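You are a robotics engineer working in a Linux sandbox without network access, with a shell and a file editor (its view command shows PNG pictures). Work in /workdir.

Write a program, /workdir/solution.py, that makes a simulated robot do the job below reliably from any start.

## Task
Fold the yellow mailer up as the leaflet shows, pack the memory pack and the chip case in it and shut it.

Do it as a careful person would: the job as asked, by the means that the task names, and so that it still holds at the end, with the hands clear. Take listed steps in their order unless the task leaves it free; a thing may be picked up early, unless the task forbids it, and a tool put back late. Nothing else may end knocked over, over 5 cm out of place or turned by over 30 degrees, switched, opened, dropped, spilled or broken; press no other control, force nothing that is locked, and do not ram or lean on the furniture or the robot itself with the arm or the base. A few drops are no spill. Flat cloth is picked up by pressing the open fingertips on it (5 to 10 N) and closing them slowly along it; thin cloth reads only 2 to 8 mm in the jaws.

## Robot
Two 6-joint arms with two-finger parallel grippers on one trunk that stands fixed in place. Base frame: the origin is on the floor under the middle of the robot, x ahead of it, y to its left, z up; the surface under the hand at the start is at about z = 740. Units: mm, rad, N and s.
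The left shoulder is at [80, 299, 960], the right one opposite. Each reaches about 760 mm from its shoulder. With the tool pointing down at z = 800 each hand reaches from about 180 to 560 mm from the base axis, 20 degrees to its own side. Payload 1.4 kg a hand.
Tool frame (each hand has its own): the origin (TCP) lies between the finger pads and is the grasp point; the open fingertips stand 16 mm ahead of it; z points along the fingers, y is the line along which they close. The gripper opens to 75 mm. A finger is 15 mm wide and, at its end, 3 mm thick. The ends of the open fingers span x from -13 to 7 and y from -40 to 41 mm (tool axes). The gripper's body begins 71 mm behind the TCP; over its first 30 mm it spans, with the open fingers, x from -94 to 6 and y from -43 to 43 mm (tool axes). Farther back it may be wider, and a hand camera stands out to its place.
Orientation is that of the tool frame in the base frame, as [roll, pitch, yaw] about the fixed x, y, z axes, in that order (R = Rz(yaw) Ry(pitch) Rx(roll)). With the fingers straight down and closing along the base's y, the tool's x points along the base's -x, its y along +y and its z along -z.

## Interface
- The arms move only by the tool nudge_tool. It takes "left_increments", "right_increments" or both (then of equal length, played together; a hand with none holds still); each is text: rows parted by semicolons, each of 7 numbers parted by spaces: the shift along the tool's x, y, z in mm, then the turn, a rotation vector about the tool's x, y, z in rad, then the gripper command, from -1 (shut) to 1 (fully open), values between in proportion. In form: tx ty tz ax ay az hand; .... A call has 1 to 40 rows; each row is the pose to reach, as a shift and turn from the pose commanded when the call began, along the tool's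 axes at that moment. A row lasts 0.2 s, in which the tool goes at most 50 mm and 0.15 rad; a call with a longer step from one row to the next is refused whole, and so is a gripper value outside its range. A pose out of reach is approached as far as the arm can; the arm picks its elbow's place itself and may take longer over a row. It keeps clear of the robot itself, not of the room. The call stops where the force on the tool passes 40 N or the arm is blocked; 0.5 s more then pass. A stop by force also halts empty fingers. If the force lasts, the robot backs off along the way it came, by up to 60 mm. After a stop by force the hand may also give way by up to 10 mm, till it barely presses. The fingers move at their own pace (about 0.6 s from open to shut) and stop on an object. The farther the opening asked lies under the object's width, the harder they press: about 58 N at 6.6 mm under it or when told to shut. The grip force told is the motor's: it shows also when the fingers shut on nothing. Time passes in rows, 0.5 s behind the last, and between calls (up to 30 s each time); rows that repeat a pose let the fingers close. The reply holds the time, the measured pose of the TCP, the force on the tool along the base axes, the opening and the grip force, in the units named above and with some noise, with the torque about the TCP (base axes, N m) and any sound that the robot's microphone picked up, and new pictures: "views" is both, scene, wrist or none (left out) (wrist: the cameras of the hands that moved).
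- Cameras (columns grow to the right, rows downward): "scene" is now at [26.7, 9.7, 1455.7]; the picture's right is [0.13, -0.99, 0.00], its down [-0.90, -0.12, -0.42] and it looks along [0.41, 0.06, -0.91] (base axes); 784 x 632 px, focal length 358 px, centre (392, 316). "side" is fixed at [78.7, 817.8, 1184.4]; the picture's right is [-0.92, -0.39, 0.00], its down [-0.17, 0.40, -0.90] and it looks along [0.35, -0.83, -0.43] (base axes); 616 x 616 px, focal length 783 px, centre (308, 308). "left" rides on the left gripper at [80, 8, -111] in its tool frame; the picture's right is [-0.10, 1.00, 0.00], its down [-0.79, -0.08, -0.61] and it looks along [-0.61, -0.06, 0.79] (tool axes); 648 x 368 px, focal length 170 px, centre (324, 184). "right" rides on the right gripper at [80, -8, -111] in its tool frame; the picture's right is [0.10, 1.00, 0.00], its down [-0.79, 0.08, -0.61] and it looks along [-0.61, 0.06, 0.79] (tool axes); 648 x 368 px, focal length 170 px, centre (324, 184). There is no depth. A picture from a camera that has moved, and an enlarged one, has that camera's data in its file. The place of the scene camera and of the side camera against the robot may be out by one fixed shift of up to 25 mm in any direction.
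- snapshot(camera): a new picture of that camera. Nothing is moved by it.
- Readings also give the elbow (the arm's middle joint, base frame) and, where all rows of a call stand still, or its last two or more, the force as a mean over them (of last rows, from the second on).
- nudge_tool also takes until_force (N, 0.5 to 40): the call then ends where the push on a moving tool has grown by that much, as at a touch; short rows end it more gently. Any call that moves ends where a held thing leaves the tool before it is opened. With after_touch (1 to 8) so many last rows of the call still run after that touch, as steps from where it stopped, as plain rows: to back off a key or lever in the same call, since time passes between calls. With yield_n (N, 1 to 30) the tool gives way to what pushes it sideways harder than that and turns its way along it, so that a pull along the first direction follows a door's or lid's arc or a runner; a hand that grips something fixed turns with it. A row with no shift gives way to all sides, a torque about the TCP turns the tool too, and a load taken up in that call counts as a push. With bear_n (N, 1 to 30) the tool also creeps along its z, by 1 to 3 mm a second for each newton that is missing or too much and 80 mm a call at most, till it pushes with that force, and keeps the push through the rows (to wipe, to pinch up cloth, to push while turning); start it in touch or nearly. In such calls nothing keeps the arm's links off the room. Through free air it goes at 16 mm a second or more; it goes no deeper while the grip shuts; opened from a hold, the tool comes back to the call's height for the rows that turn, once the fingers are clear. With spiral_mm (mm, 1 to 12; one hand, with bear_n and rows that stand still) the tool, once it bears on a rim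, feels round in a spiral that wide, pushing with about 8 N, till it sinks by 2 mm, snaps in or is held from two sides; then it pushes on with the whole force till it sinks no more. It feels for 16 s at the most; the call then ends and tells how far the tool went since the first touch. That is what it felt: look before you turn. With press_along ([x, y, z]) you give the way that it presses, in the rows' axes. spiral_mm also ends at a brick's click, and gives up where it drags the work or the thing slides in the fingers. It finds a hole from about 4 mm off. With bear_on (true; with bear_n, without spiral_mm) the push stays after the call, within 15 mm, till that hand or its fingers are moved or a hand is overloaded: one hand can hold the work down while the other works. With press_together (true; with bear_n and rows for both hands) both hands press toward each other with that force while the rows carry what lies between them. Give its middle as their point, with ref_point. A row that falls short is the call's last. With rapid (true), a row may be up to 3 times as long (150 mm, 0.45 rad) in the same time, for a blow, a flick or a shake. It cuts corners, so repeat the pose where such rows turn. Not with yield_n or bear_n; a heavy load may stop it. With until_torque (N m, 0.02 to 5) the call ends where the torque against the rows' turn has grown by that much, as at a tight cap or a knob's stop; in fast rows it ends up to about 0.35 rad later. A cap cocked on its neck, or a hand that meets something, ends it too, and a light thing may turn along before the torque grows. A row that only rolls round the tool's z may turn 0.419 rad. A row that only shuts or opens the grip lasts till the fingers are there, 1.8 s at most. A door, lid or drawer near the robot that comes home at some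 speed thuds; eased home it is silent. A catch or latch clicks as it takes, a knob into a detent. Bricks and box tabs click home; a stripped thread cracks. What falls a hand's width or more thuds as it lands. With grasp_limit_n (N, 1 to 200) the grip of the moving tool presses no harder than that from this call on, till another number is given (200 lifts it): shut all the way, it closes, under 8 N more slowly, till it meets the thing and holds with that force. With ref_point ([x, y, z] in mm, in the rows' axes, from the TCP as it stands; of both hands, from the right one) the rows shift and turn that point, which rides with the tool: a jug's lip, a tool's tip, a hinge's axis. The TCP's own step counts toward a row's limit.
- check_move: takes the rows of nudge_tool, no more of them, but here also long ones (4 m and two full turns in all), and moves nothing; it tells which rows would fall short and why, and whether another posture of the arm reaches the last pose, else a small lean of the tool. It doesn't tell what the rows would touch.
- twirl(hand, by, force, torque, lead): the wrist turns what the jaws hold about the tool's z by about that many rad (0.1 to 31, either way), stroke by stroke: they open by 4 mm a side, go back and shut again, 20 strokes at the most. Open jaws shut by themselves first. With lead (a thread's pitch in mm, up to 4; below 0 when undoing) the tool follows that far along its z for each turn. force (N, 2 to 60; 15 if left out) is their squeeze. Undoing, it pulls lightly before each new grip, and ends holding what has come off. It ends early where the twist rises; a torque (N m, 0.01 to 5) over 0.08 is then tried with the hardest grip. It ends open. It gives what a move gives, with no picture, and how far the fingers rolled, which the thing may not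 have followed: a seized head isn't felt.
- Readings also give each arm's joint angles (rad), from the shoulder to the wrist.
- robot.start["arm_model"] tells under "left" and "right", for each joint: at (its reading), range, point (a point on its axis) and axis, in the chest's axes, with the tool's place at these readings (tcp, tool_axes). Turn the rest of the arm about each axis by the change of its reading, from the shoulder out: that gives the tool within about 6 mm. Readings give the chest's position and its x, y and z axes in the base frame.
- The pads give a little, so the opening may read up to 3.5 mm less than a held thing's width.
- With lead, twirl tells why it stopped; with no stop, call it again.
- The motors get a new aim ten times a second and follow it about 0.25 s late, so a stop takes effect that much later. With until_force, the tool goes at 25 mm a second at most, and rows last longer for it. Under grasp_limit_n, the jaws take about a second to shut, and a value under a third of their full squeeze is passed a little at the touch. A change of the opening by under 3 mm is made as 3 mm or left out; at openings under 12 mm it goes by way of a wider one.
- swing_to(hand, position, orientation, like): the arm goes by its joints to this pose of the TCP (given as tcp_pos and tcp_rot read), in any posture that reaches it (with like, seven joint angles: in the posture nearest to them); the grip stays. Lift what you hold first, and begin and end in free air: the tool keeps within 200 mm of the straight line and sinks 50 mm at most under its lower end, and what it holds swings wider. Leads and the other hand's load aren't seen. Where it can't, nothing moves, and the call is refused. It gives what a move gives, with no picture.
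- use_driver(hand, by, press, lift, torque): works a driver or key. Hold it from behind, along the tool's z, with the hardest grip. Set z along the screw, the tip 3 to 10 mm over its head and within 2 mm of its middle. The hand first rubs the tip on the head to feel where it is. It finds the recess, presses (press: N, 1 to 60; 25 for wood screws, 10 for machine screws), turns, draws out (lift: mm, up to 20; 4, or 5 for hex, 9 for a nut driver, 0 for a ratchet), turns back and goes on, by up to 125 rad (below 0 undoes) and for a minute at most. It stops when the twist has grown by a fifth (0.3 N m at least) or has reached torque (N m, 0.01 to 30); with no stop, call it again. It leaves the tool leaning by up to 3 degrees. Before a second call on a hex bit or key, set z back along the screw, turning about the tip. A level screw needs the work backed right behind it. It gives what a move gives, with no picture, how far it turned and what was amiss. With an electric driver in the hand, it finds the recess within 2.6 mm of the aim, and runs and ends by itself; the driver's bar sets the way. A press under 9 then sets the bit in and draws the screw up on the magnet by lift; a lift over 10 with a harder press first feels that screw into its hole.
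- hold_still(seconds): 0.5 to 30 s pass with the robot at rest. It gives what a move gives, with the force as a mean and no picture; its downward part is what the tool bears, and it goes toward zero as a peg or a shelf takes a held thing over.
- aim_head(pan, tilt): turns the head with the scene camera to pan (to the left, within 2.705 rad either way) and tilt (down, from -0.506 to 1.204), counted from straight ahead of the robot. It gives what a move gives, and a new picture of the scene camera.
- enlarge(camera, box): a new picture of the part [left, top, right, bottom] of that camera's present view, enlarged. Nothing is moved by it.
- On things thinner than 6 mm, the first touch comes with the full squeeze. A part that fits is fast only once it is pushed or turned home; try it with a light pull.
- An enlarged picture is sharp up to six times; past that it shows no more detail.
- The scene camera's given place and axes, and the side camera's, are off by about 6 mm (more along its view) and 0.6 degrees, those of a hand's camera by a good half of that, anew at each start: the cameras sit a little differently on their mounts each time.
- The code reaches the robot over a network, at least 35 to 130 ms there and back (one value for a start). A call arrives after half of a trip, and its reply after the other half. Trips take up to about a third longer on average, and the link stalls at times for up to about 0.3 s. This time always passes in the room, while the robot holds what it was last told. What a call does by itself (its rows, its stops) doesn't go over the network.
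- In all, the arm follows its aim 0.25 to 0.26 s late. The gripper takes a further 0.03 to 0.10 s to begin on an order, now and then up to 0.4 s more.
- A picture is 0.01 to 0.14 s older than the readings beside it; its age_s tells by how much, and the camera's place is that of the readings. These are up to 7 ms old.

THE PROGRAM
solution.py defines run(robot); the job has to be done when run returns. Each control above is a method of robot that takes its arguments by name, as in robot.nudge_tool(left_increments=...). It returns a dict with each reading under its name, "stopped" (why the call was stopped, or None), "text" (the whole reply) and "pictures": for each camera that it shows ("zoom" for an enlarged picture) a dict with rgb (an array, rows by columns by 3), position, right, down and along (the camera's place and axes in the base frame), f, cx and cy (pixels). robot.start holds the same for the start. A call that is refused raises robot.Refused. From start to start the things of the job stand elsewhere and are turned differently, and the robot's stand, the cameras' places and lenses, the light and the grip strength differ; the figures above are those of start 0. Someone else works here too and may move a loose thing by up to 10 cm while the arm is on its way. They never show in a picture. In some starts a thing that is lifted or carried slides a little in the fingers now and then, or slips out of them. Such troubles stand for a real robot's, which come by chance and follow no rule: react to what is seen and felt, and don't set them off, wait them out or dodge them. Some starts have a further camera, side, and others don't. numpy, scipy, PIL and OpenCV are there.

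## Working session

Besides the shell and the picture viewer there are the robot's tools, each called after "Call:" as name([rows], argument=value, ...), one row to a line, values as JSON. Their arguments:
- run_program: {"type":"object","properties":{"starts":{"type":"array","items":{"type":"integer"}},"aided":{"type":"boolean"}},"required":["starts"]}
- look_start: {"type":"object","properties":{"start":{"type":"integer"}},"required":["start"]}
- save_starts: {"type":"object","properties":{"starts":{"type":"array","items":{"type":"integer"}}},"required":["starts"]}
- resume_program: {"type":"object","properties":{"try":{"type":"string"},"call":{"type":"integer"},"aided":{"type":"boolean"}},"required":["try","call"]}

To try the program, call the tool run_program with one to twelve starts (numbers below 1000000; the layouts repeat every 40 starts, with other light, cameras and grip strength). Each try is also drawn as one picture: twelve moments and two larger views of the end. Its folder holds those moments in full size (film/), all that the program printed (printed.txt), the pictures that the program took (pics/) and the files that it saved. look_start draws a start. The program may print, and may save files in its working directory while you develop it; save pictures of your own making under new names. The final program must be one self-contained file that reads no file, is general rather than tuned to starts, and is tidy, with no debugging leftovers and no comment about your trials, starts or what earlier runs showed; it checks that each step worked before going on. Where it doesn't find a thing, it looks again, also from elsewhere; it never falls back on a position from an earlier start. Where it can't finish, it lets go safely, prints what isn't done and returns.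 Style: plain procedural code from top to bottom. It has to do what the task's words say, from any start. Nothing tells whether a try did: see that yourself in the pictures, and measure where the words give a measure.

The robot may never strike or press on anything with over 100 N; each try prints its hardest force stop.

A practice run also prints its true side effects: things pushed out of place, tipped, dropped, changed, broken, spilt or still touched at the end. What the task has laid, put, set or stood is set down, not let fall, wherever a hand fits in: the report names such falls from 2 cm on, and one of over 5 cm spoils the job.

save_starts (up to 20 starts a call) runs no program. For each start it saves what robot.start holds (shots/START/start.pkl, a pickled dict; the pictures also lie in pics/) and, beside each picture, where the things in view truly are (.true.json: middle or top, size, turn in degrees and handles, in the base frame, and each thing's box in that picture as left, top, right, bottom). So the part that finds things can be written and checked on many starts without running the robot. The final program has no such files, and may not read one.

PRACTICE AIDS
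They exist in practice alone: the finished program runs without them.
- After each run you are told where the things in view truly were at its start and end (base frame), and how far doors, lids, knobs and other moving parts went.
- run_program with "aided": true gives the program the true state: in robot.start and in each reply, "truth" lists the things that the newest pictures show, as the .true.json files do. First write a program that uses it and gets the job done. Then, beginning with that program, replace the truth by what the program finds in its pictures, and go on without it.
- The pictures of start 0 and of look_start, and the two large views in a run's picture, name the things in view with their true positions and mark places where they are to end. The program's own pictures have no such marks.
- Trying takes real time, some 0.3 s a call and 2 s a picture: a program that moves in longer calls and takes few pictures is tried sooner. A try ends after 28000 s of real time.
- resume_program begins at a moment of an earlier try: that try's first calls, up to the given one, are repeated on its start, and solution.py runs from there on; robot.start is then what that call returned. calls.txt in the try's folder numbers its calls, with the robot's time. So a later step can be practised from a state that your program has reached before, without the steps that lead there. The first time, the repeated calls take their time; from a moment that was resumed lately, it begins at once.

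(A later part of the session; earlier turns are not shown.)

View /tmp/m.png

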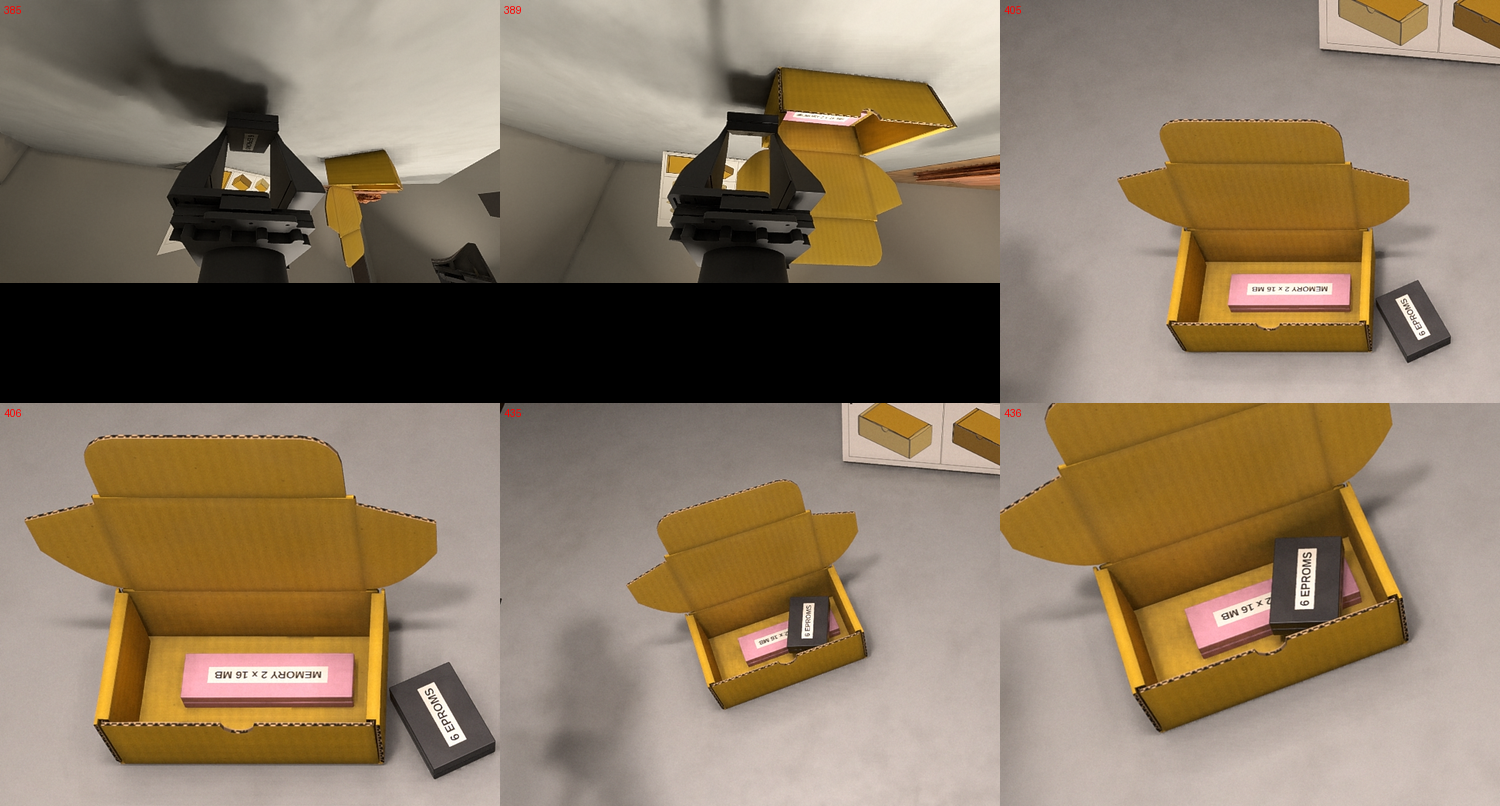

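```bash
cd /workdir; ls t; grep -l "rec_" t/*.py; for s in 75 40 42; do grep -B4 -A3 "While" runs/112_start$s/log.txt | sed -E 's/ (l|r)(fe|be)=[-0-9]+//g' | cut -c1-200; echo; done
```

```text
build.sh
cal.py
dry.py
fr.py
hook.py
it.py
lg.py
lk.py
mont.py
rec.py
sh.py
tr.py
vis.py
watch.py
t/hook.py
t/rec.py
t/vis.py
  item chip case 60 c0.54 [ 388.3 -234.2] 7 err [-1.8 -0.3]
  hold chip case 47.5 [-12.7   1.6   1.2] tilt 0
  hold chip case 47.0 [-12.4   3.4  12.8] tilt 9
   call 77 ['set_down', 'grip'] ['stopped in row 1 (right hand): the force on the tool passed its limit at 40 N (the readings are from after the stop); the commanded pose is now the me']
While trying to put the chip case aside: the arms were stopped (stopped in row 1 (right hand): the force on the tool passed its limit at 40 N (the readings are from after the stop); the commanded pose
L84 108s [put the chip case aside] [325.9 112. ] 3.3 moved [ 0.2 -0. ] -0.0  
  item chip case 300 c0.89 [ 409.  -364.7] 0 err [-1.6  2. ]
L98 134s [slide the mailer to the middle] [400.4  43.8] -19.5 moved [ 70.5 -72.4] -22.8  

  hold chip case 47.4 [-14.5   0.6   1.4] tilt 0
L78 105s [put the chip case aside] [307.3 137. ] -78.0 moved [-0.2  0.1] 0.0  
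  item chip case 300 c0.73 [ 411.3 -368.4] 0 err [-1.1  2.9]
   call 85 ['drag'] ['stopped in row 21 (left hand): the force on the tool passed its limit at 40 N (the readings are from after the stop); the commanded pose is now the me']
While trying to slide the mailer to the middle: the arms were stopped (stopped in row 21 (left hand): the force on the tool passed its limit at 40 N (the readings are from after the stop); the command
L93 140s [slide the mailer to the middle] [341.5  39.3] -57.8 moved [102.7  13.2] 20.2 fr=2 
L106 167s [slide the mailer to the middle] [374.    7.5] -46.7 moved [44.2 10.6] 11.1  
L139 222s [slide the mailer to the middle] [374.    7.5] -46.7 moved [0. 0.] -0.0  

L211 478s [set the front and the back wall upright] [380.2   0.5] -89.4 moved [-0.2  0. ] -0.0 fr=83 ba=84 li=6 lw=3 rw=2 
L220 496s [lift the side flaps] [380.2   0. ] -89.4 moved [ 0.5 -0. ] -0.0 fr=83 ba=84 li=6 lw=3 lo=2 li=17 rw=2 rt=15 
   call 236 ['roll_wall'] ['stopped in row 4 (left hand): the held thing left the tool; the commanded pose is now the measured one']
   call 240 ['roll_wall'] ['stopped in row 7 (left hand): the force on the tool passed its limit at 40 N (the readings are from after the stop); the commanded pose is now the mea']
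While trying to roll the left side wall: the arms were stopped (stopped in row 7 (left hand): the force on the tool passed its limit at 40 N (the readings are from after the stop); the commanded pose 
L248 551s [roll the left side wall] [381.    0.2] -89.5 moved [-0.2  0.8] -0.1 fr=83 ba=84 li=6 tu=-2 lw=3 lo=90 lt=71 li=108 rw=2 rt=15 
   call 256 ['press_wall'] ['heard: click']
L259 575s [press the left side wall home] [380.8   1.8] -89.7 moved [-1.5 -0.2] -0.2 fr=87 ba=85 li=6 lw=3 lo=90 lt=89 li=90 rw=2 rt=15 
```

```bash
cd /workdir && wc -l src/*.py && cat src/a_base.py src/b_model.py
```

```text
  347 src/a_base.py
  136 src/b_model.py
  103 src/c_vision.py
  207 src/d_look.py
   89 src/e_cal.py
  603 src/f_steps.py
  131 src/g_run.py
 1616 total
"""Fold the yellow mailer, pack the memory pack and the chip case in it and shut it."""

import re
from collections import namedtuple

import cv2
import numpy as np
from scipy.ndimage import map_coordinates
from scipy.optimize import least_squares
from scipy.spatial.transform import Rotation

HANDS = ("left", "right")
OTHER = dict(left="right", right="left")
SIDE = dict(left=-1, right=1)
TABLE_Z = 740.0
CARD = 2.8
# Per item: its size, the mix of log colours by which it stands out and the least contrast that this has to give;
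# the hand that takes it, that hand's lean and its place along the item; its place, turn and tilt in the mailer.
ITEMS = {
    "memory pack": dict(size=(120, 36, 16), tint=(1, -1.5, 0.5), contrast=0.035,
                        hand="left", lean=15, along=5, place=(0, 7, 1.4), turn=180, tilt=16),
    "chip case": dict(size=(72, 48, 17), tint=(-1, 0, 0), contrast=0.2,
                      hand="right", lean=30, along=10, place=(0, 6, 17.4), turn=-90, tilt=0)}

arms = {}    # per hand: kinematics, calibration and the state of its command
world = {}   # the robot, the scene camera and what is known of the mailer


class Trouble(Exception):
    """A step did not go as planned."""


# ---------------------------------------------------------------- geometry

def unit(v):
    return np.asarray(v, float) / np.linalg.norm(v)


def pose(position, rotation=np.eye(3)):
    T = np.eye(4)
    T[:3, :3] = rotation
    T[:3, 3] = position
    return T


def spin(rotation_vector):
    return cv2.Rodrigues(np.asarray(rotation_vector, float))[0]


def rotvec(rotation):
    return Rotation.from_matrix(rotation).as_rotvec()


def twist(x):
    return pose(x[:3], spin(x[3:6]))


def about(point, axis, angle):
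    R = spin(np.asarray(axis, float) * angle)
    return pose(point - R @ point, R)


def flat_pose(x, y, yaw, height=CARD / 2):
    return twist([x, y, TABLE_Z + height, 0, 0, np.radians(yaw)])


def yaw_of(T):
    return np.degrees(np.arctan2(T[1, 0], T[0, 0]))


def inverse(T):
    return pose(-T[:3, :3].T @ T[:3, 3], T[:3, :3].T)


def carry(T, points):
    return np.asarray(points, float) @ T[:3, :3].T + T[:3, 3]


def difference(A, B):
    """The shift and turn that lead from B to A."""
    return np.r_[A[:3, 3] - B[:3, 3], rotvec(A[:3, :3] @ B[:3, :3].T)]


def close(A, B, distance, degrees):
    d = difference(A, B)
    return np.linalg.norm(d[:3]) < distance and np.linalg.norm(d[3:]) < np.radians(degrees)


def blend(A, B, t):
    d = difference(B, A) * t
    return pose(A[:3, 3] + d[:3], spin(d[3:]) @ A[:3, :3])


# ---------------------------------------------------------------- arms
# A hand's pose is that of the end of its fingertips, with the tool's axes.
# A stance is such a pose, the push to give there (force and moment) and the opening of the jaws.

Stance = namedtuple("Stance", "pose push jaws")

JOINTS = [0, 1, 3, 4, 5, 6]
TIP = pose([0.5, 0, 16])
USUAL_POSTURE = np.array([0.3, 0.6, 1.5, 0.8, 1.57, 0.0])
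NO_PUSH = np.zeros(6)
OPEN = 75.0
# A joint moves only while its command leads it by its friction, and gives under load like a spring.
FRICTION = np.array([7.0, 16.5, 16.0, 15.0, 14.5, 14.0]) / 1000
FRICTION_AT_REACH = np.array([0.0, 15.0, 0.0, 0.0, 0.0, 0.0]) / 1000
SAG = np.array([0.0, -3.2, -3.2, -0.6, -1.0, 0.5]) / 1000
STIFFNESS = np.array([80.0, 80.0, 80.0, 10.0, 10.0, 10.0]) * 1000
MOST_TRIM = np.array([0.04, 0.04, 0.04, 0.12, 0.12, 0.05])


def joint_chain(arm, q):
    """The TCP's pose at these joint angles, and its Jacobian."""
    T = np.eye(4)
    axes, points = [], []
    for axis, point, angle in zip(arm["axes"], arm["points"], q - arm["at"]):
        axes.append(T[:3, :3] @ axis)
        points.append(carry(T, point))
        T = T @ about(point, axis, angle)
    T = T @ arm["tcp"]
    return T, np.vstack([np.cross(axes, T[:3, 3] - points).T, np.transpose(axes)])


def solve_chain(arm, T, q):
    """Joint angles near q that put the TCP at T, or None."""
    weight = np.array([1, 1, 1, 300, 300, 300])
    for _ in range(60):
        now, jacobian = joint_chain(arm, q)
        error = difference(T, now) * weight
        if np.abs(error).max() < 0.02:
            return q
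        jacobian = jacobian * weight[:, None]
        step = np.linalg.solve(jacobian.T @ jacobian + 4 * np.eye(6), jacobian.T @ error)
        q = q + step * min(1, 0.3 / np.abs(step).max())
    return None


def tip_at(arm, q):
    """Where the fingertips truly are at these joint readings."""
    return arm["base"] @ joint_chain(arm, q + arm["offsets"])[0] @ TIP


def joints_for(arm, T, q=USUAL_POSTURE):
    """The joint readings near q at which the fingertips truly are at T, or None out of reach."""
    q = solve_chain(arm, inverse(arm["base"]) @ T @ inverse(TIP), q + arm["offsets"])
    if q is None:
        return None
    q = q - arm["offsets"]
    if np.any(q < arm["range"][:, 0] + 0.04) or np.any(q > arm["range"][:, 1] - 0.04) or q[2] < 0.3:
        return None
    return q


def tip(hand):
    return tip_at(arms[hand], arms[hand]["q"])


def aim(hand):
    """The stance that the hand was last sent to, without its push."""
    return Stance(tip_at(arms[hand], arms[hand]["goal"]), NO_PUSH, arms[hand]["jaws"])


def take_readings(reply):
    for hand, arm in arms.items():
        read = pose(reply[hand + "_tcp_pos"], Rotation.from_euler("xyz", reply[hand + "_tcp_rot"]).as_matrix())
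        rough = np.array(reply[hand + "_joint angles"])[JOINTS]
        q = solve_chain(arm, read, rough)
        arm.update(q=rough if q is None else q, gap=reply[hand + "_finger_gap"])
    world["clicks"] += len(re.findall(r"heard:.*click", reply["text"]))
    return reply


def relax(*hands):
    """Take the place where a hand has got to as its goal."""
    for hand in hands:
        arms[hand].update(goal=arms[hand]["q"], slack=np.zeros(6), trim=np.zeros(6))


def set_up_arms(robot):
    start = robot.start
    world.update(robot=robot, clicks=0, packed={})
    chest = pose(start["chest position"], Rotation.from_matrix(np.transpose(start["chest axes"])).as_matrix())
    for hand, side in SIDE.items():
        model = start["arm_model"][hand]
        camera_axes = [[0.098 * side, -0.787, -0.609], [0.995, 0.077 * side, 0.06 * side], [0, -0.612, 0.791]]
        bracket = inverse(TIP) @ pose([80.4, -7.8 * side, -111], Rotation.from_matrix(camera_axes).as_matrix())
        arms[hand] = dict(
            axes=np.array([chest[:3, :3] @ unit(model["axis"][j]) for j in JOINTS]),
            points=carry(chest, model["point"])[JOINTS],
            at=np.array(model["at"])[JOINTS],
            range=np.array(model["range"])[JOINTS],
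            tcp=chest @ pose(model["tcp"], Rotation.from_matrix(np.transpose(model["tool_axes"])).as_matrix()),
            bracket=bracket, mount=bracket, base=np.eye(4), offsets=np.zeros(6), sightings=[], touches=[],
            push=NO_PUSH, jaws=OPEN)
    take_readings(start)
    relax(*HANDS)
    for arm in arms.values():
        arm["command"] = np.r_[arm["q"], 1]


def renew_commands():
    """Rows count from the commanded pose, which a stop leaves uncertain; this sets it anew. For free air only."""
    for hand, arm in arms.items():
        T = joint_chain(arm, arm["command"][:6])[0]
        take_readings(world["robot"].swing_to(
            hand=hand, position=T[:3, 3].tolist(), orientation=Rotation.from_matrix(T[:3, :3]).as_euler("xyz").tolist(),
            like=np.insert(arm["q"], 2, 0).tolist()))


def commanded_step(hand, start, end):
    return inverse(joint_chain(arms[hand], start[:6])[0]) @ joint_chain(arms[hand], end[:6])[0]


def in_short_steps(rows):
    """These rows (per hand, six joint angles and the gripper command), with more put in where steps are long."""
    last, short = {hand: arms[hand]["command"] for hand in rows[0]}, []
    for row in rows:
        steps = [commanded_step(hand, last[hand], row[hand]) for hand in row]
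        size = max(max(np.linalg.norm(T[:3, 3]) / 46, np.linalg.norm(rotvec(T[:3, :3])) / 0.14) for T in steps)
        parts = int(size) + 1
        for k in range(1, parts + 1):
            short.append({hand: last[hand] + (row[hand] - last[hand]) * k / parts for hand in row})
        last = row
    return short


def send(rows, options):
    """Send rows to the robot in as few calls as it takes."""
    while rows:
        rows = in_short_steps(rows)
        texts, taken = {hand: [] for hand in rows[0]}, 0
        for row in rows[:40]:
            moves = {hand: commanded_step(hand, arms[hand]["command"], row[hand]) for hand in row}
            if any(np.linalg.norm(rotvec(T[:3, :3])) > 2.4 for T in moves.values()):
                break
            for hand, T in moves.items():
                texts[hand].append(" ".join("%.5f" % x for x in (*T[:3, 3], *rotvec(T[:3, :3]), row[hand][6])))
            taken += 1
        increments = {hand + "_increments": ";".join(text) for hand, text in texts.items()}
        reply = take_readings(world["robot"].nudge_tool(**increments, **options))
        if not reply["stopped"] and "out of reach" not in reply["text"]:
            for hand, command in rows[taken - 1].items():
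                arms[hand]["command"] = command
            rows = rows[taken:]
            continue
        # A stop sets the command of both arms back to where they are.
        standing = {hand: arm["command"] for hand, arm in arms.items()}
        let_go = re.search(r"row (\d+).*held thing left", reply["text"])
        done = min(int(let_go[1]) if let_go else 0, len(rows) - 1)
        for hand, arm in arms.items():
            arm["command"] = np.r_[arm["q"], rows[done].get(hand, standing[hand])[6]]
        if not let_go:
            relax(*HANDS)
            for arm in arms.values():
                arm["push"] = NO_PUSH
            raise Trouble("the arms were stopped (%s)" % (reply["stopped"] or "out of reach"))
        rows = [{**standing, **row} for row in rows[done:]]


def play(paths, repeats=1, **options):
    """Run joint paths (per hand, one entry a row), leading each joint by its friction and by the push wanted."""
    rows = [{} for _ in range(max(len(path) for path in paths.values()) + repeats)]
    for hand, path in paths.items():
        arm = arms[hand]
        for row, (q, push, jaws) in zip(rows, path + [path[-1]] * len(rows)):
            arm.update(slack=np.clip(arm["slack"] + (q - arm["goal"]) / 0.002, -1, 1), goal=q, push=push, jaws=jaws)
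            T, jacobian = joint_chain(arm, q + arm["offsets"])
            torque = jacobian.T @ np.r_[push[:3], push[3:] + np.cross(T[:3, :3] @ TIP[:3, 3], push[:3])]
            friction = (FRICTION + FRICTION_AT_REACH * np.sin(q[1])) * arm["slack"]
            row[hand] = np.r_[q + SAG + arm["trim"] + friction + torque / STIFFNESS, 2 * jaws / OPEN - 1]
    send(rows, options)


def reachable_joints(hand, T, q=USUAL_POSTURE):
    q = joints_for(arms[hand], T, q)
    if q is None:
        raise Trouble("the %s hand cannot reach %s" % (hand, np.round(T[:3, 3])))
    return q


def straight(hand, way, speed):
    """The joint path that takes a hand straight through these stances at this speed (mm/s)."""
    q, path = arms[hand]["goal"], []
    last = aim(hand)._replace(push=arms[hand]["push"])
    for step in way:
        d, more_push = difference(step.pose, last.pose), step.push - last.push
        length = max(np.linalg.norm(d[:3]), 150 * np.linalg.norm(d[3:]), 2 * np.linalg.norm(more_push[:3]))
        count = int(length / (0.2 * speed)) + 1
        for t in np.arange(1, count + 1) / count:
            q = reachable_joints(hand, blend(last.pose, step.pose, t), q)
            path.append((q, last.push + more_push * t, last.jaws + (step.jaws - last.jaws) * t))
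        last = step
    return path


def move(ways, speed=120):
    """Move one hand or both, each through its list of stances."""
    play({hand: straight(hand, way, speed) for hand, way in ways.items()})


def go(hand, way, speed=120):
    move({hand: way}, speed)


def swing(stances):
    """Move one hand or both to a stance by the joints; for free air only."""
    paths = {}
    for hand, target in stances.items():
        start, end = arms[hand]["goal"], reachable_joints(hand, target.pose)
        count = int(np.max(np.abs(end - start) / [0.09, 0.09, 0.11, 0.13, 0.13, 0.13])) + 2
        paths[hand] = [(q, NO_PUSH, target.jaws) for q in np.linspace(start, end, count + 1)[1:]]
    play(paths)


def follow(ways, speed=60):
    """Go through stances one by one, making up for what the load holds a hand back."""
    for steps in zip(*ways.values()):
        move({hand: [step] for hand, step in zip(ways, steps)}, speed)
        for hand in ways:
            arm = arms[hand]
            arm["trim"] = np.clip(arm["trim"] + 0.7 * (arm["goal"] - arm["q"]), -MOST_TRIM, MOST_TRIM)


def drop_trim(hand):
    arms[hand]["trim"] = np.zeros(6)


def settle(hand):
    """Bring a hand that is in free air exactly to where it was sent."""
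    arm = arms[hand]
    for _ in range(4):
        if close(aim(hand).pose, tip(hand), 0.8, 5):
            return
        error = arm["goal"] - arm["q"]
        back = (error * arm["slack"] < 0.001) & (np.abs(error) > 0.0015)
        arm["trim"] = np.where(back, 0.5 * error, arm["trim"] + error)
        arm["slack"] = np.where(back, 0.85 * np.sign(error), arm["slack"])
        play({hand: [(arm["goal"], NO_PUSH, arm["jaws"])]})


def grip(hand, jaws, force=200):
    play({hand: [(arms[hand]["goal"], arms[hand]["push"], jaws)]}, repeats=3, grasp_limit_n=force)


def wait(seconds):
    take_readings(world["robot"].hold_still(seconds=seconds))


# ---------------------------------------------------------------- the mailer
# Mailer frame: origin in the middle of the floor, u to the right, v toward the lid, z up.

def both_halves(half):
    return half + [(-u, v) for u, v in half[::-1]]


def mailer_panels():
    """Each panel's parent, a point of its crease, the way it leads off from there and its flat outline."""
    panels = {
        "floor": (None, None, None, both_halves([(90.8, -51.5), (90.8, 51.5)])),
        "front": ("floor", (0, -51.5), (0, -1), both_halves([(0, -101), (7, -103.5), (10, -110.3), (87.5, -110.3), (87.5, -51.5)])),
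        "back": ("floor", (0, 51.5), (0, 1), both_halves([(87.5, 51.5), (87.5, 110.6)])),
        "lid": ("back", (0, 110.6), (0, 1), both_halves([(79.2, 110.6), (79.2, 210.4)])),
        "tuck": ("lid", (0, 210.4), (0, 1), both_halves([(74.7, 210.4), (74.7, 240.6), (72.6, 250.2), (63.9, 259.3), (53.7, 262.2)]))}
    ear = [(87.5, 54.5), (130.3, 54.5), (134.4, 58.6), (134.4, 92.3), (109.5, 106.6), (87.5, 108.3)]
    flaps = {
        "front ear": ("front", 87.5, [(u, -v) for u, v in ear[::-1]]),
        "back ear": ("back", 87.5, ear),
        "wing": ("lid", 79.2, [(79.2, 112.8), (87.9, 114.1), (97.1, 118.1), (107.5, 126.2), (118, 138), (129, 154.5),
                               (129, 185.4), (79.2, 202.9)]),
        "outer": ("floor", 90.8, [(90.8, -52.9), (149.8, -52.9), (149.8, 52.9), (90.8, 52.9)]),
        "top": ("outer", 149.8, [(149.8, -49), (156.5, -49), (156.5, 49), (149.8, 49)]),
        "inner": ("top", 156.5, [(156.5, -49), (212.9, -45.8), (212.9, -10), (216.5, -9), (216.5, 9), (212.9, 10),
                                 (212.9, 45.8), (156.5, 49)])}
    for hand, side in zip(HANDS, (-1, 1)):
        for name, (parent, u, outline) in flaps.items():
            panels[hand + " " + name] = (parent if parent in panels else hand + " " + parent, (side * u, 0), (side, 0),
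                                         [(side * u, v) for u, v in outline[::side]])
    return panels


PANELS = mailer_panels()


def panel_poses(folds):
    """What carries each panel from the flat blank to its place at these folds (degrees), in the mailer frame."""
    poses = {}
    for name, (parent, point, way, _) in PANELS.items():
        poses[name] = np.eye(4) if parent is None else poses[parent] @ about(
            np.array([*point, 0.0]), [way[1], -way[0], 0], np.radians(folds[name]))
    return poses


def free_edges():
    """Points along the free edges of the flat blank, and the way that each edge runs with the card on its left."""
    runs = [
        [(10, -110.3), (87.5, -110.3)],
        [(87.5, -108.3), (109.5, -106.6), (134.4, -92.3), (134.4, -58.6), (130.3, -54.5)],
        [(134, -52.9), (149.8, -52.9)], [(149.8, -49), (212.9, -45.8), (212.9, -10.5)],
        [(212.9, 10.5), (212.9, 45.8), (149.8, 49)], [(149.8, 52.9), (134, 52.9)],
        [(130.3, 54.5), (134.4, 58.6), (134.4, 92.3), (109.5, 106.6), (87.5, 108.3)],
        [(80, 112.8), (87.9, 114.1), (97.1, 118.1), (107.5, 126.2), (118, 138), (129, 154.5), (129, 185.4), (80, 202.9)],
        [(74.7, 210.4), (74.7, 240.6), (72.6, 250.2), (63.9, 259.3), (53.7, 262.2), (0, 262.2)],
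        [(81.6, -10.8), (81.6, 10.8), (86.2, 10.8), (86.2, -10.8), (81.6, -10.8)]]
    points, tangents = [], []
    for corners in runs:
        for a, b in zip(np.array(corners), np.array(corners[1:])):
            count = max(1, int(np.linalg.norm(b - a) / 4))
            for side in (1, -1):
                for t in (np.arange(count) + 0.5) / count:
                    points.append([*((a + t * (b - a)) * [side, 1]), CARD / 2])
                    tangents.append([*(unit(b - a) * [1, side]), 0])
    return np.array(points), np.array(tangents)


BLANK_POINTS, BLANK_TANGENTS = free_edges()


# ---------------------------------------------------------------- stances
# Stances are written in the mailer frame as for the right hand, and mirrored for the left.

U, V, UP = np.eye(3)
FRONT_CREASE, BACK_CREASE, SIDE_CREASE = -51.5 * V, 51.5 * V, 90.8 * U
WORK = flat_pose(380, 0, -90)       # where the mailer is folded
ASKEW = flat_pose(380, 0, -43)      # where both hands have room for the first fold


def ray(way, angle):
    """The level direction way, raised by this angle (degrees)."""
    return way * np.cos(np.radians(angle)) + UP * np.sin(np.radians(angle))


def bearing(angle):
    return U * np.cos(np.radians(angle)) + V * np.sin(np.radians(angle))


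def leaning(lean, toward, camera):
    """The axes of a hand that leans from upright toward one bearing, with its camera toward another."""
    z = -ray(bearing(toward), 90 - lean)
    y = unit(np.cross(z, bearing(camera)))
    return np.c_[np.cross(y, z), y, z]


def stance(hand, point, axes, push=(0, 0, 0), jaws=0, finger=0, lever=(0, 0, 0), frame=None):
    """With finger 1 or -1 that finger is on the point, not the middle; the push acts lever away from there."""
    frame = world["box"] if frame is None else frame
    pad = finger * jaws / 2 * axes[:, 1]
    T, force, moment = pose(point - pad, axes), np.array(push, float), np.cross(pad + lever, push)
    if hand == "left":
        T = np.diag([-1, 1, 1, 1]) @ T @ np.diag([1, -1, 1, 1])
        force, moment = force * [-1, 1, 1], moment * [1, -1, -1]
    return Stance(frame @ T, np.r_[frame[:3, :3] @ force, frame[:3, :3] @ moment], jaws)


def moved(hand, start, *shifts):
    """Stances without push that lie by these shifts off another."""
    shifts = [world["box"][:3, :3] @ (np.array(shift, float) * [SIDE[hand], 1, 1]) for shift in shifts]
    return [Stance(pose(shift) @ start.pose, NO_PUSH, start.jaws) for shift in shifts]


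def drawn_back(start, distance):
    """The stance without push that lies this far back along the fingers."""
    return Stance(start.pose @ pose([0, 0, -distance]), NO_PUSH, start.jaws)


def rest(*hands):
    """Swing hands out to the sides, clear of the scene camera's view."""
    swing({hand: stance(hand, [385, -150, 190], leaning(0, 0, -90), frame=WORK) for hand in hands})


def approach(hand, target, *shifts):
    """Come from rest toward a stance, by way of places that lie by these shifts off it."""
    first, *others = moved(hand, target, *shifts)
    swing({hand: first})
    if others:
        go(hand, others)


def leave(hand, *shifts):
    """Stop pushing and go back to rest, by way of places that lie by these shifts off the present one."""
    drop_trim(hand)
    go(hand, moved(hand, aim(hand), (0, 0, 0), *shifts))
    rest(hand)
```

```bash
cd /workdir && cat src/c_vision.py src/d_look.py src/e_cal.py
```

```text
# ---------------------------------------------------------------- pictures

def reported_camera(picture):
    axes = np.c_[picture["right"], picture["down"], picture["along"]]
    return pose(picture["position"], Rotation.from_matrix(axes).as_matrix())


def project(picture, to_camera, points):
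    p = carry(to_camera, points)
    return p[..., :2] / np.maximum(p[..., 2:], 1) * picture["f"] + [picture["cx"] - 0.5, picture["cy"] - 0.5]


def sample(image, pixels, outside=np.nan):
    return map_coordinates(image, [pixels[..., 1], pixels[..., 0]], order=1, cval=outside)


def snapshot(camera_name):
    return world["robot"].snapshot(camera=camera_name)["pictures"][camera_name]


def zoom_on(to_camera, points, margin):
    """An enlarged picture of these points from the scene camera."""
    pixels = project(world["scene"], to_camera, points)
    size = np.array(world["scene"]["rgb"].shape[1::-1])
    low, high = pixels.min(0) - margin, pixels.max(0) + margin
    half = size / 2 * np.clip(np.max((high - low) / size), 1 / 6, 1)
    middle = np.clip((low + high) / 2, half, size - half)
    box = [int(x) for x in np.r_[middle - half, middle + half]]
    return world["robot"].enlarge(camera="scene", box=box)["pictures"]["zoom"]


def yellowness(rgb):
    rgb = rgb.astype(np.float32)
    return np.minimum(rgb[..., 0], 1.2 * rgb[..., 1]) - rgb[..., 2]


# ---------------------------------------------------------------- seeing the flat blank

def search_blank(picture, camera):
    """The flat blank's rough pose: its shape is tried at every place and turn on the table."""
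    step, half = 5.0, 60
    xs, ys = np.arange(-150, 1000, step), np.arange(-650, 650, step)
    grid = np.stack(np.broadcast_arrays(xs[:, None], ys, TABLE_Z + CARD), -1)
    rgb = picture["rgb"]
    level = yellowness(rgb) / (rgb.max(2) + 20.0)
    score = np.clip((level - 0.3) * 8, -1, 1) * (rgb.max(2) > 70)
    table = sample(score, project(picture, inverse(camera), grid), 0).astype(np.float32)
    best = (-np.inf, None)
    for yaw in range(0, 360, 4):
        shape = np.zeros((2 * half + 1, 2 * half + 1), np.uint8)
        for *_, outline in PANELS.values():
            corners = np.array(outline) @ flat_pose(0, 0, yaw)[:2, :2].T / step + half
            cv2.fillPoly(shape, [np.round(corners[:, ::-1]).astype(np.int32)], 1)
        kernel = 2.0 * shape - cv2.dilate(shape, np.ones((9, 9), np.uint8))
        _, value, _, (j, i) = cv2.minMaxLoc(cv2.matchTemplate(table, kernel.astype(np.float32), cv2.TM_CCORR))
        best = max(best, (value, flat_pose(xs[i + half], ys[j + half], yaw)), key=lambda item: item[0])
    return best[1]


def fit_blank(picture, to_camera, reaches=(25, 18, 12, 8, 4, 3, 2)):
    """Refine the flat blank's pose in the camera's frame on its outline; None if it does not fit."""
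    yellow = cv2.GaussianBlur(yellowness(picture["rgb"]), (0, 0), 0.7)
    light = picture["rgb"].max(2).astype(np.float32)
    for reach in reaches:
        pixels = project(picture, to_camera, BLANK_POINTS)
        along = project(picture, to_camera, BLANK_POINTS + 0.1 * BLANK_TANGENTS) - pixels
        normals = along[:, ::-1] * [-1, 1] / (np.linalg.norm(along, axis=1)[:, None] + 1e-9)
        offsets = np.arange(-reach - 1, reach + 1.01, 0.5)
        profile = sample(yellow, pixels[:, None] + offsets[:, None] * normals[:, None])
        good = np.isfinite(profile).all(1)
        drop, offsets = np.nan_to_num(profile[:, :-4] - profile[:, 4:]), offsets[2:-2]
        best = np.argmax(drop * (1 - 0.5 * (offsets / reach) ** 2), 1)
        peak = drop[np.arange(len(drop)), best]
        weight = np.clip(drop - 0.6 * peak[:, None], 0, None) * (np.abs(offsets - offsets[best, None]) < 2.1)
        found = pixels + normals * ((weight * offsets).sum(1) / (weight.sum(1) + 1e-9))[:, None]
        good &= (peak > 20) & (sample(light, found + 6 * normals, 0) > 60)
        if good.sum() < 80:
            return None

        def misfit(x):
            shifted = project(picture, to_camera @ twist(x), BLANK_POINTS[good])
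            return np.r_[((shifted - found[good]) * normals[good]).sum(1), x[3:] * 3 * reach]

        fit = least_squares(misfit, np.zeros(6), loss="cauchy", f_scale=reach / 6, x_scale=[1] * 3 + [0.01] * 3)
        to_camera = to_camera @ twist(fit.x)
    return to_camera if np.mean(np.abs(fit.fun) < 0.5) > 0.7 else None


def find_blank():
    """Find the flat blank with the scene camera, and take that camera's true pose from it."""
    for pan, tilt in ((0, 1.1), (0.15, 1.0), (-0.15, 1.0), (0, 0.85)):
        world["scene"] = world["robot"].aim_head(pan=pan, tilt=tilt)["pictures"]["scene"]
        camera = reported_camera(world["scene"])
        to_camera = inverse(camera) @ search_blank(world["scene"], camera)
        to_camera = fit_blank(zoom_on(to_camera, BLANK_POINTS, 15), to_camera)
        if to_camera is not None:
            seen = camera @ to_camera
            box = flat_pose(*seen[:2, 3], yaw_of(seen))
            world.update(box=box, camera=box @ inverse(to_camera), folds=dict.fromkeys(PANELS, 0))
            return
    raise Trouble("the flat mailer is not to be seen")


# ---------------------------------------------------------------- seeing the folded mailer
# A state of the mailer is its x, y and yaw and its folds. Drawings of many states are compared with the picture.

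CREASES = list(PANELS)[1:]
SLABS = {name: np.array([(u, v, z) for z in (-CARD / 2, CARD / 2) for u, v in panel[3]]) for name, panel in PANELS.items()}
FOLD_LIMITS = dict(front=(0, 100), back=(0, 93), lid=(-14, 94), tuck=(-10, 125), ear=(-24, 114), wing=(-8, 118),
                   outer=(0, 90), top=(0, 93), inner=(0, 120))
STATE_LIMITS = np.array([(-np.inf, np.inf)] * 3 + [FOLD_LIMITS[name.split()[-1]] for name in CREASES]).T
LID_SHAPES = [(lid, tuck) for lid in range(-6, 91, 6) for tuck in (0, 42, 88)]
FLAP_SHAPES = ([(outer, top, inner) for outer in range(0, 91, 10) for top, inner in ((0, 0), (12, 0), (25, 25), (42, 58))]
               + [(90, 91, 88), (90, 79, 100), (80, 62, 110), (70, 55, 85)])
LID_PRINT = np.array([[(u, v, -CARD / 2) for u, v in both_halves(line)]
                      for line in ([(60, 144.5), (60, 152.5)], [(45, 173), (45, 178.5)])])
CROSS = cv2.getStructuringElement(cv2.MORPH_CROSS, (3, 3))


def unpack(state):
    return flat_pose(*state[:3]), dict(zip(CREASES, state[3:]), floor=0)


def draw_mailer(picture, state):
    """A picture of the mailer in which each panel's rim has an odd number and its face an even one."""
    box, folds = unpack(state)
    to_camera, layers = inverse(world["camera"]) @ box, []
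    for k, (name, T) in enumerate(panel_poses(folds).items()):
        T = to_camera @ T
        middle = carry(T, SLABS[name].mean(0))
        pixels = project(picture, T, SLABS[name])
        depth = np.linalg.norm(middle) - 15 * name.endswith("inner")
        inside = int(T[:3, 2] @ middle < 0)
        layers += [(depth, 2 * k + 1, pixels), (depth, 2 * k + 2, pixels.reshape(2, -1, 2)[inside])]
        if name == "lid" and not inside:
            layers += [(depth, 2 * k + 1, line) for line in project(picture, T, LID_PRINT)]
    for name, T in world["packed"].items():
        corners = carry(T, item_corners(name))
        layers.append((np.linalg.norm(carry(to_camera, 12 * UP)), 0, project(picture, to_camera, corners)))
    numbers = np.zeros(picture["card"].shape, np.uint8)
    for _, number, pixels in sorted(layers, key=lambda layer: -layer[0]):
        cv2.fillConvexPoly(numbers, cv2.convexHull((16 * pixels).astype(np.int32)), number, shift=4)
    return numbers


def card_and_edges(picture, shrink):
    """A smaller copy of a picture that tells how much each pixel looks like card, and like an edge on card."""
    rgb = cv2.GaussianBlur(picture["rgb"].astype(np.float32), (0, 0), 0.7)
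    level = yellowness(rgb) / (rgb.max(2) + 10)
    table, card = np.percentile(level, [30, 96])
    level = np.clip((level - table) / max(0.2, 0.93 * card - table), 0, 1)
    slope = np.hypot(*np.gradient(np.log(rgb.sum(2) + 30)))
    edges = np.tanh(np.maximum(slope - 3 * np.median(slope), 0) / 0.06) * np.clip(4 * level - 0.6, 0, 1)
    # Only the strip of table between the robot's base plate and the leaflet's yellow pictures counts.
    strip = [(x, y, TABLE_Z) for y, x in both_halves([(700, 205), (700, FAR_LIMIT + 45)])]
    strip = project(picture, inverse(world["camera"]), strip).astype(np.int32)
    near = cv2.fillConvexPoly(np.zeros(level.shape), strip, 1)
    size = (rgb.shape[1] // shrink, rgb.shape[0] // shrink)
    images = dict(card=np.maximum(level, 1 - near), face=near * (2 * level - 1), rim=near * (level - 0.25),
                  edges=near * (edges - 0.05))
    return {**{key: cv2.resize(image, size, interpolation=cv2.INTER_AREA) for key, image in images.items()},
            **{key: picture[key] / shrink for key in ("f", "cx", "cy")}}


def likeness(picture, state, belief):
    """How well a state of the mailer fits a picture and what is believed of it (a state, and how firmly)."""
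    numbers = draw_mailer(picture, state)
    rims = (numbers & 1) > 0
    borders = cv2.morphologyEx(numbers, cv2.MORPH_GRADIENT, CROSS) > 0
    mm = 750 / picture["f"]
    area = picture["face"][(numbers > 0) & ~rims].sum() + picture["rim"][rims].sum()
    surprise = belief[1] @ np.log1p(np.abs(state - belief[0]) / 5)
    return area * mm ** 2 + 1.5 * mm * picture["edges"][borders].sum() - surprise


def small_changes():
    """Changes of a state that each move the card by about a millimetre; the first five move the whole of it."""
    one = dict(zip(["x", "y", "yaw"] + CREASES, np.eye(3 + len(CREASES))))
    changes = [one["x"], one["y"], 0.4 * one["yaw"], 0.4 * one["back"], one["x"] + 0.35 * one["back"] - one["front"]]
    for name in CREASES:
        changes.append(one[name] * (0.6 if name.endswith(("lid", "outer")) else 1.2))
        if PANELS[name][0] in CREASES and not name.endswith(("ear", "wing")):
            changes.append(one[PANELS[name][0]] - one[name])
    return changes


def refine(picture, state, belief, sizes, changes):
    best = likeness(picture, state, belief)
    for size in sizes:
        for change in changes:
            for step in (size * change, -size * change):
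                while (value := likeness(picture, trial := np.clip(state + step, *STATE_LIMITS), belief)) > best:
                    state, best = trial, value
    return state


def scan_folds(picture, state, belief):
    """Try each fold in turn through all of its range."""
    for k, name in enumerate(CREASES, 3):
        kind = name.split()[-1]
        if kind not in ("top", "inner"):
            shapes = dict(lid=LID_SHAPES, outer=FLAP_SHAPES).get(kind, np.arange(*STATE_LIMITS[:, k], 6)[:, None])
            trials = [state] + [np.r_[state[:k], shape, state[k + len(shape):]] for shape in shapes]
            state = max(trials, key=lambda trial: likeness(picture, trial, belief))
    return state


def fit_mailer(picture, belief):
    """The state of the mailer that a picture shows, and the share of its drawing that lies on card."""
    coarse, medium, fine = (card_and_edges(picture, shrink) for shrink in (4, 2, 1))
    changes, found = small_changes(), []
    for state in (belief[0], refine(coarse, belief[0], belief, (32, 16, 8, 4), changes[:3])):
        for _ in range(2):
            state = refine(coarse, scan_folds(coarse, state, belief), belief, (8, 4, 2), changes)
        found.append(state)
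    state = max(found, key=lambda state: likeness(coarse, state, belief))
    state = refine(medium, scan_folds(medium, state, belief), belief, (2, 1, 1), changes)
    state = refine(fine, state, belief, (1, 0.5, 0.25), changes[:6])
    return state, np.mean(fine["card"][draw_mailer(fine, state) > 0] > 0.5)


def look(*handled):
    """See where the mailer is and how it is folded; the creases that were just handled may have changed freely."""
    firmness = [0, 0, 0] + [20 if name in handled else 200 for name in CREASES]
    for margin in (14, 14, 70, 30):
        box = world["box"]
        state = np.r_[box[:2, 3], yaw_of(box), [world["folds"][name] for name in CREASES]]
        corners = [carry(T, SLABS[name]) for name, T in panel_poses(world["folds"]).items()]
        room = [(u, v, z) for u in (-140, 140) for v, z in ((-125, 0), (80, 215))]
        picture = zoom_on(inverse(world["camera"]) @ box, np.vstack(corners + [room]), margin)
        state, on_card = fit_mailer(picture, (state, np.array(firmness)))
        if on_card > 0.8:
            world["box"], world["folds"] = unpack(state)
            if close(box, world["box"], 25, 10):
                return
    raise Trouble("the mailer is not to be made out")


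# ---------------------------------------------------------------- seeing the items
# An item's frame has its origin under its middle and x along its length.

def item_corners(name):
    length, width, height = ITEMS[name]["size"]
    return np.array([(x * length / 2, y * width / 2, z) for z in (0, height) for x, y in both_halves([(1, -1), (1, 1)])])


def match_item(name, picture, camera, middle, reach, step, yaws):
    """The place near middle where an item's colour stands out most from its label and from what is around it."""
    length, width, height = ITEMS[name]["size"]
    half, count = int((length / 2 + 16) / step), int(reach / step)
    offsets = step * np.arange(-count - half, count + half + 1)
    x, y = np.meshgrid(offsets, offsets)
    colour = cv2.GaussianBlur(np.log(picture["rgb"] + 15.0) @ ITEMS[name]["tint"], (0, 0), 0.6)
    pixels = project(picture, inverse(camera), np.dstack([x, y, 0 * x + height]) + middle)
    view = sample(colour, pixels, np.median(colour)).astype(np.float32)
    x, y = (axis[count:-count, count:-count] for axis in (x, y))
    found = []
    for yaw in np.radians(yaws):
        along, across = np.abs(x * np.cos(yaw) + y * np.sin(yaw)), np.abs(y * np.cos(yaw) - x * np.sin(yaw))
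        label, top, wider = (np.clip(np.minimum(a - along, b - across) / step + 0.5, 0, 1) for a, b in (
            (0.35 * length, 6.7), (length / 2, width / 2), (length / 2 + 9, width / 2 + 9)))
        body, squares, label, around = (
            cv2.matchTemplate(image, np.float32(part / part.sum()), cv2.TM_CCORR)
            for image, part in ((view, top - label), (view ** 2, top - label), (view, label), (view, wider - top)))
        unevenness = np.sqrt(np.maximum(squares - body ** 2, 0))
        _, value, _, spot = cv2.minMaxLoc(np.minimum(body - label, 3 * (body - around)) - unevenness)
        found.append((value, twist([*(middle + [*(step * (np.array(spot) - count)), 0]), 0, 0, yaw])))
    return max(found, key=lambda item: item[0])


def see_item(name, picture, camera, middle, reach):
    """An item's frame if it lies within reach of middle, and at that height; else None."""
    _, rough = match_item(name, picture, camera, middle, reach, 3, np.arange(0, 180, 7.5))
    contrast, T = match_item(name, picture, camera, rough[:3, 3], 8, 0.7, yaw_of(rough) + np.arange(-8, 8.1))
    return T if contrast > ITEMS[name]["contrast"] else None


def see_item_from(hand, name, reach):
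    below = np.r_[tip(hand)[:2, 3], TABLE_Z]
    return see_item(name, snapshot(hand), tip(hand) @ arms[hand]["mount"], below, reach)


def find_item(name):
    """Look for an item on both sides of the table, first with the scene camera and then with the hands' cameras."""
    hands = (ITEMS[name]["hand"], OTHER[ITEMS[name]["hand"]])
    for hand in hands:
        middle = np.array([430, -280 * SIDE[hand], TABLE_Z])
        picture = zoom_on(inverse(world["camera"]), middle + [(-230, -290, 0), (-230, 290, 0), (250, 0, 0)], 0)
        if (where := see_item(name, picture, world["camera"], middle, 300)) is not None:
            return where
    for hand in hands:
        swing({hand: stance(hand, [330, 0, 170], leaning(10, -60, -90), jaws=OPEN, frame=WORK)})
        wait(0.5)
        where = see_item_from(hand, name, 230)
        rest(hand)
        if where is not None:
            return where
    raise Trouble("the %s is not to be seen" % name)


def is_packed(name):
    """Whether an item is seen to lie in the mailer, where it is then drawn."""
    place = carry(world["box"], ITEMS[name]["place"])
    picture = zoom_on(inverse(world["camera"]) @ world["box"], [(-110, -70, 0), (110, 70, 60)], 0)
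    where = see_item(name, picture, world["camera"], place, 45)
    if where is not None:
        world["packed"][name] = inverse(world["box"]) @ where
    return where is not None


# ---------------------------------------------------------------- calibration

VIEWS = [([120, -20, 130], 0, 0, -90), ([130, 20, 90], 25, 0, -30), ([120, -40, 80], 35, -70, -90),
         ([100, 60, 110], 20, -45, 0), ([150, -60, 70], 40, 0, -90), ([110, 110, 100], 30, -60, -120),
         ([150, 0, 60], 40, -70, 0), ([100, 0, 120], 15, 0, -140), ([100, 0, 70], 45, -30, -30)]
TOUCHES = [([120, 0, 1.4], 0, 0, -90), ([100, -20, 1.4], 30, -70, -90), ([110, 20, 1.4], 30, 0, -30)]


def fit_arm(arm):
    """Fit the arm's joint offsets, its base and its camera's mount to what it has seen and touched."""
    spread = np.r_[[0.06] * 6, [20] * 3, [0.01] * 3, [4] * 3, [0.007] * 3]

    def model(y):
        x = y * spread
        return dict(offsets=x[:6], base=twist(x[6:12]), mount=arm["bracket"] @ twist(x[12:]))

    def misfit(y):
        trial = {**arm, **model(y)}
        seen = [difference(T, tip_at(trial, q) @ trial["mount"]) * [1, 1, 1, 200, 200, 200]
                for q, T in arm["sightings"]]
        felt = [2 * (tip_at(trial, q)[2, 3] - height) for q, height in arm["touches"]]
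        return np.concatenate(seen + [felt, 0.6 * y])

    arm.update(model(least_squares(misfit, np.zeros(18), loss="soft_l1", f_scale=1.5).x))


def sight_blank(hand):
    """Measure the true pose of the hand's camera against the flat blank, and add it to the arm's calibration."""
    arm = arms[hand]
    picture = snapshot(hand)
    camera = tip(hand) @ arm["mount"]
    to_camera = None
    if arm["sightings"]:
        to_camera = fit_blank(picture, inverse(camera) @ world["box"], (14, 10, 6, 4, 3, 2))
    if to_camera is None:
        to_camera = fit_blank(picture, inverse(camera) @ search_blank(picture, camera))
    if to_camera is not None:
        arm["sightings"].append((arm["q"], world["box"] @ inverse(to_camera)))
        fit_arm(arm)


def sight_from(views):
    """Calibrate both arms from these views of the blank, which has to lie still meanwhile."""
    for _ in range(3):
        box, counts = world["box"], {hand: len(arms[hand]["sightings"]) for hand in HANDS}
        frame = flat_pose(np.clip(box[0, 3], 370, 400), 0.5 * box[1, 3], -90)
        for point, *lean in views:
            swing({hand: stance(hand, point, leaning(*lean), frame=frame) for hand in HANDS})
            wait(0.5)
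            for hand in HANDS:
                sight_blank(hand)
        rest(*HANDS)
        look()
        if not close(box, world["box"], 2.5, 1):
            for hand, arm in arms.items():
                del arm["sightings"][counts[hand]:]
                fit_arm(arm)
        elif all(len(arms[hand]["sightings"]) > counts[hand] + len(views) / 2 for hand in HANDS):
            return
    raise Trouble("the hand cameras do not make out the mailer")


def centre_world():
    """Shift all that is known so that it agrees with the arms' readings, which tell where the robot stands."""
    errors = [(joint_chain(arm, q)[0] @ TIP - tip_at(arm, q))[:2, 3]
              for arm in arms.values() for q, _ in arm["sightings"]]
    shift = pose([*np.mean(errors, 0), 0])
    world.update(box=shift @ world["box"], camera=shift @ world["camera"])
    for arm in arms.values():
        arm["sightings"] = [(q, shift @ T) for q, T in arm["sightings"]]
        fit_arm(arm)


def touch_blank():
    """Calibrate the height of the fingertips by touching the blank."""
    for point, *lean in TOUCHES:
        down = {hand: stance(hand, point, leaning(*lean), -4 * UP, frame=WORK) for hand in HANDS}
        swing({hand: moved(hand, down[hand], (0, 0, 50))[0] for hand in HANDS})
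        move({hand: moved(hand, down[hand], (0, 0, 12)) for hand in HANDS})
        move({hand: moved(hand, down[hand], (0, 0, 0)) + [down[hand]] for hand in HANDS}, 30)
        for hand, arm in arms.items():
            lowest_corner = np.abs(tip(hand)[2, :2]) @ [4, 2.5]
            arm["touches"].append((arm["q"], TABLE_Z + CARD + lowest_corner - 0.2))
        move({hand: moved(hand, down[hand], (0, 0, 0), (0, 0, 50)) for hand in HANDS})
    rest(*HANDS)
    for arm in arms.values():
        fit_arm(arm)
```

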